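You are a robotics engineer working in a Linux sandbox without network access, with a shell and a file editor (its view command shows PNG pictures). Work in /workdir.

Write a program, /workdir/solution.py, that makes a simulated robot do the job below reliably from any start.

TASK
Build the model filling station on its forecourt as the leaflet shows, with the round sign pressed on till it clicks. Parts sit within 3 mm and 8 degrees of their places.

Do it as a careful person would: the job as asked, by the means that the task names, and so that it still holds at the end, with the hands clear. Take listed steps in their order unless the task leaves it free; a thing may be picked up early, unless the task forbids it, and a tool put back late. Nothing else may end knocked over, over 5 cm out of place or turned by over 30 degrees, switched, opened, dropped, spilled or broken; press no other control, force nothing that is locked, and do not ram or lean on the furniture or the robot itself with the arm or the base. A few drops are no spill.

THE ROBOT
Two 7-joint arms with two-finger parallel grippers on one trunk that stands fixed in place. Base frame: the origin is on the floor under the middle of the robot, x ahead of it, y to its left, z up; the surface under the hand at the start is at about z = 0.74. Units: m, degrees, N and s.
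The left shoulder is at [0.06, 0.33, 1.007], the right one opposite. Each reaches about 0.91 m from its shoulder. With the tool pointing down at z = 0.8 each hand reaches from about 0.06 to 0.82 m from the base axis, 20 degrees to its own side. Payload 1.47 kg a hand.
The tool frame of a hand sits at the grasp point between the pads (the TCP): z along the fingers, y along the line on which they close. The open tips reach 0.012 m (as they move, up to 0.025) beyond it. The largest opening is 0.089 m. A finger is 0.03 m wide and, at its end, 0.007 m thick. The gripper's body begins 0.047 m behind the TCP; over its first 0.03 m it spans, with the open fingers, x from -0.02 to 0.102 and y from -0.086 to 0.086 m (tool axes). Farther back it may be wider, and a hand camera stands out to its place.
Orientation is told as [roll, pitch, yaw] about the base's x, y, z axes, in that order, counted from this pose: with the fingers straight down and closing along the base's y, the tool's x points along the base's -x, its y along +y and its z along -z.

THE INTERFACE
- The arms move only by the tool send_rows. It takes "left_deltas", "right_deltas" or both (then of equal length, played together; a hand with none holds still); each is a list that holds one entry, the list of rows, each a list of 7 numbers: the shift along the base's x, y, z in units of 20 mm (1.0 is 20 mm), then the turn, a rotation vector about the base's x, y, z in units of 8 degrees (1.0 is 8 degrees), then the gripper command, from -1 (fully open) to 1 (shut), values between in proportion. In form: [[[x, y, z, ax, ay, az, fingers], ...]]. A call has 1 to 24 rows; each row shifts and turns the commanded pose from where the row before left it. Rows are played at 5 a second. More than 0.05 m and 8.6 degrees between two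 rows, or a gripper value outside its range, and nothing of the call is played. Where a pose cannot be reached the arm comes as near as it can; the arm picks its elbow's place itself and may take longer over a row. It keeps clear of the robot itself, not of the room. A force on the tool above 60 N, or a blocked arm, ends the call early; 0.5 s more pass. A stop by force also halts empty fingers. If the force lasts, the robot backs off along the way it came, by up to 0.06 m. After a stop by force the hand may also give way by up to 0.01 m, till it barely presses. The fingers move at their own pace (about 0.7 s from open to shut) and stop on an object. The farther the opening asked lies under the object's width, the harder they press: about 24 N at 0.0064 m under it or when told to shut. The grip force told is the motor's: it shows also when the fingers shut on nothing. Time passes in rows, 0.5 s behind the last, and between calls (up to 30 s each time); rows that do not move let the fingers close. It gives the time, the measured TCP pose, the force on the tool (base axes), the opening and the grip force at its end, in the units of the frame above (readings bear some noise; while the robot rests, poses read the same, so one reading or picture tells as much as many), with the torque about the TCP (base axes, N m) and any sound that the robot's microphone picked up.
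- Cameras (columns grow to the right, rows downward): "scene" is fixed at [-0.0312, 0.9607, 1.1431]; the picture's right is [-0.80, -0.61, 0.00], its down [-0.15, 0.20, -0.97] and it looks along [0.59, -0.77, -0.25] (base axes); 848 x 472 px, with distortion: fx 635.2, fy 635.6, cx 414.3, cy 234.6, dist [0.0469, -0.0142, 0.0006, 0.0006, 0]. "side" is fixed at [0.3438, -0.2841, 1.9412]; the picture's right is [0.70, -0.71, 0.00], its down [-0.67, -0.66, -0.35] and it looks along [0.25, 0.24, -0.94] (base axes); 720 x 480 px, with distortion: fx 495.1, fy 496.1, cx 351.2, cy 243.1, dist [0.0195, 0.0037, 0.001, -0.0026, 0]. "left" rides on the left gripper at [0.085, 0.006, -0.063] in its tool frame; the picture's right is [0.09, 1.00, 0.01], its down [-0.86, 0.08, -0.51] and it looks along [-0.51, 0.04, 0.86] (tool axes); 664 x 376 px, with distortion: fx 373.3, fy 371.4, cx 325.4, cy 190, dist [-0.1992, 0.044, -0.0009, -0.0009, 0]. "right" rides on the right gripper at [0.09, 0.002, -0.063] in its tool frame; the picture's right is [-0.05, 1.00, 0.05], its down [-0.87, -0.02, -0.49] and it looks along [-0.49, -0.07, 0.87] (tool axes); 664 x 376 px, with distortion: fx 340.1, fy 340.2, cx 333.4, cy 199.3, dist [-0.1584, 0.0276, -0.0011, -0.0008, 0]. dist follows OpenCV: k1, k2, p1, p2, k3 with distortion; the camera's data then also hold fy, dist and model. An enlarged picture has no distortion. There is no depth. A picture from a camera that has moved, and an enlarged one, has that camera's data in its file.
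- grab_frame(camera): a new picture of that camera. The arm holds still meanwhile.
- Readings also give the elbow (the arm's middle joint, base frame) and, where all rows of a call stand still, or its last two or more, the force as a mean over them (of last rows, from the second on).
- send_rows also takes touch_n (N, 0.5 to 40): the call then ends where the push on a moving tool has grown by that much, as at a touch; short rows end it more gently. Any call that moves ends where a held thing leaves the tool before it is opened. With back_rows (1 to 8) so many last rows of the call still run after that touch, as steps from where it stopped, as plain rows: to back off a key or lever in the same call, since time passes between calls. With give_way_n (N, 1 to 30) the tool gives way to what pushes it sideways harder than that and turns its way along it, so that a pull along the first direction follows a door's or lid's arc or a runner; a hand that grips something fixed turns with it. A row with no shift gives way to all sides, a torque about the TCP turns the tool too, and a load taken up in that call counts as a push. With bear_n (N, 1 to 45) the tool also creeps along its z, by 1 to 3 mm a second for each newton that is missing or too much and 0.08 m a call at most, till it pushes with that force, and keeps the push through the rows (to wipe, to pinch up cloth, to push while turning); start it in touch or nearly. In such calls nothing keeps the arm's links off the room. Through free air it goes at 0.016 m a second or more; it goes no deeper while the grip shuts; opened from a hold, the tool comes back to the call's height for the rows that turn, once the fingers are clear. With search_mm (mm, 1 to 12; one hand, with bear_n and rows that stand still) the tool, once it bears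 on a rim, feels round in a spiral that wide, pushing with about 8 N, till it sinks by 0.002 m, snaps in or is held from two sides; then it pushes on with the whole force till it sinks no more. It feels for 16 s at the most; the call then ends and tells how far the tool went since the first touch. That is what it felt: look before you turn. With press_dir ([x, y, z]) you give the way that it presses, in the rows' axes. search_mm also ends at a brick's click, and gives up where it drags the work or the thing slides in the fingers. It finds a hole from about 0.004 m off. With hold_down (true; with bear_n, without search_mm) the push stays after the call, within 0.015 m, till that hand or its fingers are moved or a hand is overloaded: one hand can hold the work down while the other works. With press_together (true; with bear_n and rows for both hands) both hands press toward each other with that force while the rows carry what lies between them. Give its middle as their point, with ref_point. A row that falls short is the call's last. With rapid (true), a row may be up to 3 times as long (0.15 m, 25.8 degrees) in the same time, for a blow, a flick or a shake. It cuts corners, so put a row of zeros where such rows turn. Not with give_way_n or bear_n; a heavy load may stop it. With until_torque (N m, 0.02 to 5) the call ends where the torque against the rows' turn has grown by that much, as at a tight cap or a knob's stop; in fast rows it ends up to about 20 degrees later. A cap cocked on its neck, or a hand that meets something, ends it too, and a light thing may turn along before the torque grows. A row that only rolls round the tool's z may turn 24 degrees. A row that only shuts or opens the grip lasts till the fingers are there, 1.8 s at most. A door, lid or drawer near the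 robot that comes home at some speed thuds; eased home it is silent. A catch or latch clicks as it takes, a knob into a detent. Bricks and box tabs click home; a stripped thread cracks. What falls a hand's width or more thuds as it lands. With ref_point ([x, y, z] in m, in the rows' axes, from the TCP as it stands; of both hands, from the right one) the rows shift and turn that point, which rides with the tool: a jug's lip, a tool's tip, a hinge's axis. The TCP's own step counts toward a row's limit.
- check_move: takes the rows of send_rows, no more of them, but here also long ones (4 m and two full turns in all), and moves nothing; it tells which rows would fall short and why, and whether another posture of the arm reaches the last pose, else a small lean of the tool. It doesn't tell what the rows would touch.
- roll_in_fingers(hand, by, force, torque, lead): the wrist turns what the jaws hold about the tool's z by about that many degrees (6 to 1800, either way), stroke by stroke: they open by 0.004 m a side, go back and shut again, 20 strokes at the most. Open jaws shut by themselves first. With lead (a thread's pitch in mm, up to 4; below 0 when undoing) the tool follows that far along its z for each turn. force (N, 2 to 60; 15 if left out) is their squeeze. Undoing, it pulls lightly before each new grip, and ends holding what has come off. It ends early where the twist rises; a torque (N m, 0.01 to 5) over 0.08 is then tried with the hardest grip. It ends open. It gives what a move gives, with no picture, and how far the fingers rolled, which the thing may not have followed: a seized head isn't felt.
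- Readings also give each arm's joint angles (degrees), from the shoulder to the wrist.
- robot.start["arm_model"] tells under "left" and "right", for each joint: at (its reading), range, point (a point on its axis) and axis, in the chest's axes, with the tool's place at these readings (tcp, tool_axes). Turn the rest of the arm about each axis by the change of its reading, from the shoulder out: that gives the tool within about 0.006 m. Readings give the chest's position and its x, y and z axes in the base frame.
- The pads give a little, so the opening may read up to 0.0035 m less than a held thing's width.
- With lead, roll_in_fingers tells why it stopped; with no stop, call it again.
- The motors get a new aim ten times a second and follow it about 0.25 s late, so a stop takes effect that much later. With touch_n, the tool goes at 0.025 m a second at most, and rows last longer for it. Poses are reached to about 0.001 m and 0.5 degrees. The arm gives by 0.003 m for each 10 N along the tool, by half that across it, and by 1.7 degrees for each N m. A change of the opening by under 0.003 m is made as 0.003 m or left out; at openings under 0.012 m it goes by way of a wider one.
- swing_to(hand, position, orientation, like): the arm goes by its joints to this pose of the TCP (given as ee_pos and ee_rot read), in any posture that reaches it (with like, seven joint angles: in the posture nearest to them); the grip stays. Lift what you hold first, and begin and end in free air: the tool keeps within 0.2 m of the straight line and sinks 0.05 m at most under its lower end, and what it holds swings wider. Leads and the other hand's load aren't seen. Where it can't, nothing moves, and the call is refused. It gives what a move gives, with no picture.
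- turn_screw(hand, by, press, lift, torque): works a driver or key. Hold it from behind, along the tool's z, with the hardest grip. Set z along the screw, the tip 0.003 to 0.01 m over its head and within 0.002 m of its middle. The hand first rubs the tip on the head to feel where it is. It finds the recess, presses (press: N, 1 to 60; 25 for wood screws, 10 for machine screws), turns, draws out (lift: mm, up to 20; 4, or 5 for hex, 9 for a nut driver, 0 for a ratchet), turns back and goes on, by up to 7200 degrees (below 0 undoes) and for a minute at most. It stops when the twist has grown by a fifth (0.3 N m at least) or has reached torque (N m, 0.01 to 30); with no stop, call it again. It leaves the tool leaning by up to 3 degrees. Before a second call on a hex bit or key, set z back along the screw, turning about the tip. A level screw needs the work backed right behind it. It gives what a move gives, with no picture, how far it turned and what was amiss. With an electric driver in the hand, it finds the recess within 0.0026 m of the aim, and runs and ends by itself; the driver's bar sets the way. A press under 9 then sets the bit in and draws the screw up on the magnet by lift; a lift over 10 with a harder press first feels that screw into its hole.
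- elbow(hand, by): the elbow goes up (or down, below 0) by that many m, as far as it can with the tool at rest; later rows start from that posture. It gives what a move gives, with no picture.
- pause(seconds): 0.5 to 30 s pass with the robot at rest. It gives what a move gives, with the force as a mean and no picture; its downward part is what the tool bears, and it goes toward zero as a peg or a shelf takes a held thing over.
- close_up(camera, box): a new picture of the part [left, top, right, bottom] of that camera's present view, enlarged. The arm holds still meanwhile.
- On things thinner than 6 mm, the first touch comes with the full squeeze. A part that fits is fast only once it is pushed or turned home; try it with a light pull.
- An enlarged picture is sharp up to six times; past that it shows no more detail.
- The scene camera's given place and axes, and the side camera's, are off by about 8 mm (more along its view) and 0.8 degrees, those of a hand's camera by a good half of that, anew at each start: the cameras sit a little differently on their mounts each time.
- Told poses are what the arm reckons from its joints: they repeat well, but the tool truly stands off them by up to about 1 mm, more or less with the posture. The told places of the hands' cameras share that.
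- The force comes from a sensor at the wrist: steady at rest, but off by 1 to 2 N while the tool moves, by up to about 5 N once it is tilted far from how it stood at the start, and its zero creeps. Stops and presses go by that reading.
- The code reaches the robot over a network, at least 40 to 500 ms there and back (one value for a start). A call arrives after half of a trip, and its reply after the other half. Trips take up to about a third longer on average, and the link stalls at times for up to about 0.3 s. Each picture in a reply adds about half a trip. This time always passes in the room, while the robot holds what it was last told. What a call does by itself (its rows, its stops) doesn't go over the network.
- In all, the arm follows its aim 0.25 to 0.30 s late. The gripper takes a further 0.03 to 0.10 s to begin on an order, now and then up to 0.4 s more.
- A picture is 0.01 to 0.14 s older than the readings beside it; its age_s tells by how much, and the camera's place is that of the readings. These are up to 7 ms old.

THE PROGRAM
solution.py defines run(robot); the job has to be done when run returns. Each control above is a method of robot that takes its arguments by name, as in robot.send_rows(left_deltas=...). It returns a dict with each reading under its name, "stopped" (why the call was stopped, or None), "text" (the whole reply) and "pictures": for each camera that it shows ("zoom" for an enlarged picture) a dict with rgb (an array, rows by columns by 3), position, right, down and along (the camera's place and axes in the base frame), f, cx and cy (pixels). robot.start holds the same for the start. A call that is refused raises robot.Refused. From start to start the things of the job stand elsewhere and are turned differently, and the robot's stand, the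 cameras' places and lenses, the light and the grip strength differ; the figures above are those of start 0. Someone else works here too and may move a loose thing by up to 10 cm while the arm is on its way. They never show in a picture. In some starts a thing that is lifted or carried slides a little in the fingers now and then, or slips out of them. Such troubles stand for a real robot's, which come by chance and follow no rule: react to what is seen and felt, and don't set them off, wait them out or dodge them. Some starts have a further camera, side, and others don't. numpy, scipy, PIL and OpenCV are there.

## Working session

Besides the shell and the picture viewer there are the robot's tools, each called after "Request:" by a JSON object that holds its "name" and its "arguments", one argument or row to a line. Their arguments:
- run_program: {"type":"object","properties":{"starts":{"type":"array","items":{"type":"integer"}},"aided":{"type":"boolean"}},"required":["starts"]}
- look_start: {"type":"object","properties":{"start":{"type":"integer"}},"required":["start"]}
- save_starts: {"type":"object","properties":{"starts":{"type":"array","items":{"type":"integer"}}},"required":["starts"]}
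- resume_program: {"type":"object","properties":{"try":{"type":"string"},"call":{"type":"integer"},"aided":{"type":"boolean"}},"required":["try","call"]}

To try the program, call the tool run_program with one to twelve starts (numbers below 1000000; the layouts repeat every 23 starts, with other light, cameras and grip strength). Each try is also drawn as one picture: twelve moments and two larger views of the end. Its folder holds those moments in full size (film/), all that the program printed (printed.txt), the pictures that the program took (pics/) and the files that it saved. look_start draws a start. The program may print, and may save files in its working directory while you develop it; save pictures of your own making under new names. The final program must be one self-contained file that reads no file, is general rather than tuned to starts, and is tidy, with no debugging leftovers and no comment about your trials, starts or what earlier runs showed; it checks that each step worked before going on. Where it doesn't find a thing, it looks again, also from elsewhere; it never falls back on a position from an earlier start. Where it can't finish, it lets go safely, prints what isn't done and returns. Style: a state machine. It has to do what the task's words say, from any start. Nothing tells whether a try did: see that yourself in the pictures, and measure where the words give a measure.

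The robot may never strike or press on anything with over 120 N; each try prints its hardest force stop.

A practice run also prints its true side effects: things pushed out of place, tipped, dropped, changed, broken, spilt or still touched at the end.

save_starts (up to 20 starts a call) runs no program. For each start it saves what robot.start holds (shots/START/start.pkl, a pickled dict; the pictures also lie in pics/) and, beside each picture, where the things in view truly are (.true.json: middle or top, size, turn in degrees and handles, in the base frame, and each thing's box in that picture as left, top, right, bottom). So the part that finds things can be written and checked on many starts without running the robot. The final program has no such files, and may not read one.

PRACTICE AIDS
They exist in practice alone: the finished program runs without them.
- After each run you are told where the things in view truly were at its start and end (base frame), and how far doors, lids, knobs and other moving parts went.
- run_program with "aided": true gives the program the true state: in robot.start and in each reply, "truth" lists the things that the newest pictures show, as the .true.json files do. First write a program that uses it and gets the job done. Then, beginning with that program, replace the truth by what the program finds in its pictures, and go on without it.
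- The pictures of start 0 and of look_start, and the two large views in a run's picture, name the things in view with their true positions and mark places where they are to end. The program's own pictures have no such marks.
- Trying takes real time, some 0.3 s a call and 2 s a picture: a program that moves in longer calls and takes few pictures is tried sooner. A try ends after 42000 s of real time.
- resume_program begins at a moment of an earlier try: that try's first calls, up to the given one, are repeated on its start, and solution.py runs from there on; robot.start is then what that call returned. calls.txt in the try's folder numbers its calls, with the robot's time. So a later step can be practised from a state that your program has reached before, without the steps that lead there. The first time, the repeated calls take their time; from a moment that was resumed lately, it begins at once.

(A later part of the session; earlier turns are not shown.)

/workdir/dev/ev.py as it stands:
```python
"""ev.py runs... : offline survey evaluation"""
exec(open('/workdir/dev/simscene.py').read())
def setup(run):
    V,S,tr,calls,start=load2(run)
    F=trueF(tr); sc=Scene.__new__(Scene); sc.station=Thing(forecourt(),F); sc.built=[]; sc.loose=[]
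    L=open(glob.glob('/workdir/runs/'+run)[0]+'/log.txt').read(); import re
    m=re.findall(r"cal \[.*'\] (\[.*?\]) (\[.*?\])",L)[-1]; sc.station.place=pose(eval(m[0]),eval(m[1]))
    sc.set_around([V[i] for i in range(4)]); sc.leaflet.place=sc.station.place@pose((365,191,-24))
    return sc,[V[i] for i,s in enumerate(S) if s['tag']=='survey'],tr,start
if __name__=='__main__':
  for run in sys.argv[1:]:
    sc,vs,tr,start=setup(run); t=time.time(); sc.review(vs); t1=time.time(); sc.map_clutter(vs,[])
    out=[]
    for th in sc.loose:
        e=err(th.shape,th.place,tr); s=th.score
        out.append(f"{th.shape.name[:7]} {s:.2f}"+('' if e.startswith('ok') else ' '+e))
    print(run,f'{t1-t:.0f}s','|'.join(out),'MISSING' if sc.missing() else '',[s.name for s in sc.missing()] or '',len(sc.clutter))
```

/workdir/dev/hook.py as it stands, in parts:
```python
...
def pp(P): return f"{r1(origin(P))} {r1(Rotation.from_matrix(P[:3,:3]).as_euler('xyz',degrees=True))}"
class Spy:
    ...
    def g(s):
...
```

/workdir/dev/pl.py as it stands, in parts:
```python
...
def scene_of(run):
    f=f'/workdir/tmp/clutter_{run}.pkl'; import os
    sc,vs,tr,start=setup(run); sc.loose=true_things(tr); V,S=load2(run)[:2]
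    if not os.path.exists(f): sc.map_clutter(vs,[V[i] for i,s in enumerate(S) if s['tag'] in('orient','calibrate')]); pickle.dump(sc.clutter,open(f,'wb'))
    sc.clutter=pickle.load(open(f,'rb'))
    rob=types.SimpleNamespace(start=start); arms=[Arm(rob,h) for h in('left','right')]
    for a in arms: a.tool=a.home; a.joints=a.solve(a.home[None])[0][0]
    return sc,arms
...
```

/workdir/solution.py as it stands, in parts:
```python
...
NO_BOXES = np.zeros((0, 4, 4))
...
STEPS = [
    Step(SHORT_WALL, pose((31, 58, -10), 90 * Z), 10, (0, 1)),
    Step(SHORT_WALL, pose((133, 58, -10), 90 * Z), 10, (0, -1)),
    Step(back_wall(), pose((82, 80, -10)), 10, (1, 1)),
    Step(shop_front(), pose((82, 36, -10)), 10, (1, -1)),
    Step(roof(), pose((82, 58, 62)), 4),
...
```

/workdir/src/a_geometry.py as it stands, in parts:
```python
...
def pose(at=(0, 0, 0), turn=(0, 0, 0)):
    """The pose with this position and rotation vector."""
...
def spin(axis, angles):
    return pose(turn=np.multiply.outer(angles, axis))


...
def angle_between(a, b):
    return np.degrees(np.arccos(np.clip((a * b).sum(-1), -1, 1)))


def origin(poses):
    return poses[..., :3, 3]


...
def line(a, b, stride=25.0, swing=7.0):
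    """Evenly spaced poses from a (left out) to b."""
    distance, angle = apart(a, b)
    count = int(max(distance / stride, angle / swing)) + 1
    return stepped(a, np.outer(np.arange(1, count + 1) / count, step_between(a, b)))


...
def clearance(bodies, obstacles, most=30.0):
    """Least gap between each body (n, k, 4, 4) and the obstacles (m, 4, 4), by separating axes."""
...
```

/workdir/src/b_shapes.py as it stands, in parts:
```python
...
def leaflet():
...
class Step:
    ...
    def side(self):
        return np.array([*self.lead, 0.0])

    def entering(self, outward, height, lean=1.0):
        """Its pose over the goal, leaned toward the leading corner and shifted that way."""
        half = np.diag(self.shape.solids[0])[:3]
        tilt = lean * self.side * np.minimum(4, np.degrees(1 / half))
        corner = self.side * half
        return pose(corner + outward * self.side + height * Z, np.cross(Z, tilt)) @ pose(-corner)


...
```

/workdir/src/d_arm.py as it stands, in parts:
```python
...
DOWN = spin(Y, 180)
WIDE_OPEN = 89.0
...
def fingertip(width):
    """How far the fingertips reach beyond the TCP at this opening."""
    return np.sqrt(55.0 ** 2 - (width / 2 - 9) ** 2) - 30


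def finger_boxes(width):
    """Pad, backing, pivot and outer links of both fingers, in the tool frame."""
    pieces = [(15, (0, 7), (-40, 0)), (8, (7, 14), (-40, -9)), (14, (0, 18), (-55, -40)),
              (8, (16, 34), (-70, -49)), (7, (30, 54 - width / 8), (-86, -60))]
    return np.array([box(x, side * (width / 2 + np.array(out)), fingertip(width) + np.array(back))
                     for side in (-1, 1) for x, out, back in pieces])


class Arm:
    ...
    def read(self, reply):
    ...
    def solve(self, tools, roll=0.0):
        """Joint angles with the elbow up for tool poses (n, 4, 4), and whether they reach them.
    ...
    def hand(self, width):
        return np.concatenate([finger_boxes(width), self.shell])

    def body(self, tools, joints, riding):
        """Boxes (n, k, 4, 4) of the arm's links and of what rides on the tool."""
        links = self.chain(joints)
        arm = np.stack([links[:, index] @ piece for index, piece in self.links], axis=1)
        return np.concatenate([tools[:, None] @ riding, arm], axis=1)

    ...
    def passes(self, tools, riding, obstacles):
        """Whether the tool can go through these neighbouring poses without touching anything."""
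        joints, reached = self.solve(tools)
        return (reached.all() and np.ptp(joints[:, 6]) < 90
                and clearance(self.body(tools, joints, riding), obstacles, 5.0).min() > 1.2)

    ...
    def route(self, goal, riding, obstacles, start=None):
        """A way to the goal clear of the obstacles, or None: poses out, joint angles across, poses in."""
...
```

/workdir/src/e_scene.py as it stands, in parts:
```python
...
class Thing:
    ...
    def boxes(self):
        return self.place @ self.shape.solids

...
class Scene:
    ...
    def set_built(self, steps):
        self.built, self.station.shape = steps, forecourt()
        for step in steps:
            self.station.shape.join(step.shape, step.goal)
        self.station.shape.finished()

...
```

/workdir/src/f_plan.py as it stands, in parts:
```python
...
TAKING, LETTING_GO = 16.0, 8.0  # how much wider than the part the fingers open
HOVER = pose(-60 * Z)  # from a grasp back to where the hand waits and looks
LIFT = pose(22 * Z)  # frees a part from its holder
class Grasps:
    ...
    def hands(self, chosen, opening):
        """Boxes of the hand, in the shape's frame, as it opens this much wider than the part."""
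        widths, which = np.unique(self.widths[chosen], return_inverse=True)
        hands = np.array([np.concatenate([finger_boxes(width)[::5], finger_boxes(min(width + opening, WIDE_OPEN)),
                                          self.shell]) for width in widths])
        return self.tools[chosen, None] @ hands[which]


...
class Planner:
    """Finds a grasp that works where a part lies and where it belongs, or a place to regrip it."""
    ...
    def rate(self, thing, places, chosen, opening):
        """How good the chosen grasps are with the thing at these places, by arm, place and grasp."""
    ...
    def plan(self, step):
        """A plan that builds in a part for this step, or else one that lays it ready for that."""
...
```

```bash
cd /workdir; cat > tmp/pd.py <<'E'
import sys; cases=sys.argv[1:]; sys.argv=sys.argv[:1]
exec(open('/workdir/dev/pl.py').read())
import collections
why=collections.Counter()
def works(self, plan):
    arm, thing, step, grasp = plan.arm, plan.thing, plan.step, plan.grasp
    obstacles = np.concatenate([self.obstacles(thing), self.scene.floor])
    goal, take = self.scene.goal(step), thing.place @ grasp
    over = goal @ step.entering(10, step.depth + 10) @ grasp
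    taking, shut = arm.hand(min(plan.width + TAKING, WIDE_OPEN)), arm.hand(plan.width)
    loaded = np.concatenate([shut, inv(grasp) @ thing.shape.solids])
    T=[('take',lambda:arm.passes(np.array([take, LIFT @ take, *line(take, take @ HOVER, 12)]), taking, obstacles)),
       ('put',lambda:arm.passes(np.array([over, goal @ step.entering(0, step.depth) @ grasp, goal @ grasp]), shut, obstacles)),
       ('back',lambda:arm.passes(line(goal @ grasp, goal @ grasp @ HOVER, 12), arm.hand(plan.width + LETTING_GO), obstacles)),
       ('lift',lambda:clearance((LIFT @ thing.boxes)[None], obstacles)[0] > -2),
       ('r1',lambda:arm.route(take @ HOVER, taking, obstacles, start=arm.home) is not None),
       ('r2',lambda:arm.route(over, loaded, obstacles, start=LIFT @ take) is not None)]
    for n,f in T:
        if not f(): why[('S' if step not in STEPS else 'D')+arm.side[0]+n]+=1; return False
    return True
Planner.works=works
for c in cases:
    run,k=c.split(':'); k=int(k); sc,arms=scene_of('023_start'+run); P=Planner(arms,sc)
    for st in STEPS[:k]: sc.loose.remove([t for t in sc.loose if t.shape is st.shape][0])
    sc.set_built(STEPS[:k]); step=STEPS[k]; g=P.grasps[step.shape]; u=np.nonzero(g.merits>-np.inf)[0]; why.clear()
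    for th in [t for t in sc.loose if t.shape is step.shape]:
        put=P.rate(th,sc.goal(step)[None],u,LETTING_GO); tk=P.rate(th,th.place@step.shape.twins,u,TAKING)
        print(c,step.shape.name,pp(inv(sc.station.place)@th.place),len(u),'put',np.isfinite(put).sum((1,2)),'take',np.isfinite(tk).sum((1,2)),'both',np.isfinite(tk+put).sum((1,2)),'clutter gap',clearance(th.boxes[None],sc.clutter).round(1),clearance((LIFT@th.boxes)[None],P.obstacles(th)).round(1))
    try: p=P.plan(step); print('   ok',p.step in STEPS,dict(why))
    except Trouble: print('   FAIL',dict(why))
E
(python3 tmp/pd.py 18:12 19:5 19:9 19:12 1:7 > tmp/o1 & python3 tmp/pd.py 2:3 2:4 21:2 3:3 3:7 > tmp/o2; wait; cat tmp/o1 tmp/o2)
```

```text
18:12 taxi [-244.7 -212.6  -22.5] [ 0.   0.  27.5] 1774 put [0 2] take [0 0] both [0 0] clutter gap [30.] [30.]
   FAIL {}
19:5 red pump [183.1  39.4 -16.1] [   0.     0.  -113.6] 432 put [ 0 84] take [0 0] both [0 0] clutter gap [30.] [22.6]
   FAIL {}
19:9 canopy [279.1 -81.7 -16.6] [   0.     0.  -124.6] 912 put [  0 233] take [0 0] both [0 0] clutter gap [30.] [30.]
   FAIL {}
19:12 taxi [-207.1 -231.8  -24.1] [  0.    0.  140.4] 1778 put [0 2] take [0 3] both [0 0] clutter gap [30.] [30.]
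   FAIL {}
1:7 column [240.4 150.  -14.3] [  0.    0.  -19.4] 1528 put [519 297] take [0 0] both [0 0] clutter gap [3.9] [11.8]
1:7 column [266.8 144.1 -14.3] [ 0.   0.  -2.4] 1528 put [519 297] take [0 0] both [0 0] clutter gap [0.8] [11.8]
   FAIL {}
2:3 shop front [-262.5  154.   -16. ] [   0.     0.  -179.6] 2266 put [ 80 145] take [0 0] both [0 0] clutter gap [0.6] [10.]
   FAIL {}
2:4 roof [-276.9  -29.1  -16.1] [   0.     0.  -172.6] 1056 put [144 263] take [60  0] both [0 0] clutter gap [27.6] [12.8]
   FAIL {}
21:2 long wall [-261.5  155.6  -16. ] [  0.    0.  179.9] 2274 put [120  24] take [468   0] both [113   0] clutter gap [30.] [30.]
   FAIL {'Dltake': 40, 'Sltake': 40}
3:3 shop front [-263.   154.   -16.3] [ 0.   0.  -0.1] 2274 put [113  95] take [89  0] both [20  0] clutter gap [1.1] [9.7]
   FAIL {'Dltake': 20, 'Sltake': 40}
3:7 column [221.3 123.8 -16.5] [ 0.   0.  68.9] 1528 put [498 249] take [0 0] both [0 0] clutter gap [4.2] [9.5]
3:7 column [247.6 126.5 -16.5] [   0.     0.  -178.1] 1528 put [498 249] take [0 0] both [0 0] clutter gap [2.8] [9.5]
   FAIL {}
```

```bash
cd /workdir; cat > tmp/pe.py <<'E'
import sys; sys.argv=sys.argv[:1]
exec(open('/workdir/dev/pl.py').read())
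def prep(run,k):
    sc,arms=scene_of('023_start'+run); P=Planner(arms,sc)
    for st in STEPS[:k]: sc.loose.remove([t for t in sc.loose if t.shape is st.shape][0])
    sc.set_built(STEPS[:k]); step=STEPS[k]; g=P.grasps[step.shape]; u=np.nonzero(g.merits>-np.inf)[0]
    return sc,arms,P,step,g,u,[t for t in sc.loose if t.shape is step.shape][0]
for run,k in (('19',5),('19',9),('2',4)):
    sc,arms,P,step,g,u,th=prep(run,k); a=arms[0]
    tools=th.place@g.tools[u]; tilt=angle_between(tools[:,:3,2],-Z); hands=th.place@g.hands(u,16)
    fl=clearance(hands,sc.floor,9); ob=clearance(hands,sc.obstacles(th),9); cl=clearance(hands,sc.clutter,9); j,r=a.solve(tools)
    L=a.body(tools,j,NO_BOXES); lk=np.array([clearance(L[:,i:i+1],sc.leaflet.boxes,60) for i in range(3)]).T
    ok=(tilt<95)&(fl>1.5); print(run,step.shape.name,ok.sum(),(ok&(ob>2)).sum(),(ok&(ob>2)&(cl>2)).sum(),(ok&(ob>2)&r).sum())
    i=np.nonzero(ok&(ob>2)&r)[0]; i=i[np.argsort(-lk[i].min(1))][:40:8]
    for n in i: print('  ',pp(g.tools[u[n]]),tilt[n].round(),j[n].round(),lk[n].round(),ob[n].round(1),cl[n].round(1))
sc,arms,P,step,g,u,th=prep('19',12); G=sc.goal(step); obs=P.obstacles(th)
for x in (-36,-44,-50):
  for z in (10,14):
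    o=''
    for tilt in (30,37,45,52,60,67,75,82):
        for roll in (0,180):
            T=G@pose((x,0,z))@spin(Y,-tilt)@DOWN@spin(Z,roll)@pose((0,0,9-fingertip(41)))
            if origin(T@arms[1].mount)[2]<origin(T@spin(Z,180)@arms[1].mount)[2]: continue
            h=(T@np.concatenate([finger_boxes(41),finger_boxes(49),g.shell]))[None]
            o+=f' {tilt}:{clearance(h,obs,20)[0]:.0f}/{clearance(h,sc.floor,20)[0]:.0f}/{int(arms[1].solve(T[None])[1][0])}'
    print(x,z,o)
print([ (i,np.round(2*norm(b[:3,:3],axis=0))) for i,b in a.links])
E
python3 tmp/pe.py
```

```text
19 red pump 152 4 4 0
19 canopy 18 18 18 0
2 roof 18 18 18 18
   [11.   0.  24.4] [180.   0. 180.] 0.0 [  4.  39.   0.  94.   0.  47. -88.] [60 60 60] 9 9
   [-36.    0.   24.4] [180.   0. 180.] 0.0 [  8.  40.   0.  93.   0.  47. -83.] [60 60 60] 9 8
   [25.   0.  24.4] [180.   0.   0.] 0.0 [ 2. 39.  0. 94.  0. 47. 91.] [60 60 60] 9 9
-36 10  30:-18/10/1 37:-11/9/1 45:-6/9/1 52:-7/8/1 60:-7/8/1 67:-7/8/1 75:-6/-4/1 82:-6/-17/1
-36 14  30:-22/14/1 37:-14/13/1 45:-6/13/1 52:-3/12/1 60:-3/12/1 67:-3/12/1 75:-2/0/1 82:-2/-13/1
-44 10  30:-15/10/1 37:-6/9/1 45:-6/9/1 52:-7/8/1 60:-7/8/1 67:-7/8/1 75:-6/-4/1 82:-6/-17/1
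-44 14  30:-17/14/1 37:-7/13/1 45:-2/13/1 52:-3/12/1 60:-3/12/1 67:-3/12/1 75:-2/0/1 82:-2/-13/1
-50 10  30:-10/10/1 37:-6/9/1 45:-6/9/1 52:-7/8/1 60:-7/8/1 67:-7/8/1 75:-6/-4/1 82:-6/-17/1
-50 14  30:-12/14/1 37:-3/13/1 45:-2/13/1 52:-3/12/1 60:-3/12/1 67:-3/12/1 75:-2/0/1 82:-2/-13/1
[(2, array([136., 136., 402.])), (3, array([150., 150., 241.])), (4, array([116., 116., 343.]))]
```

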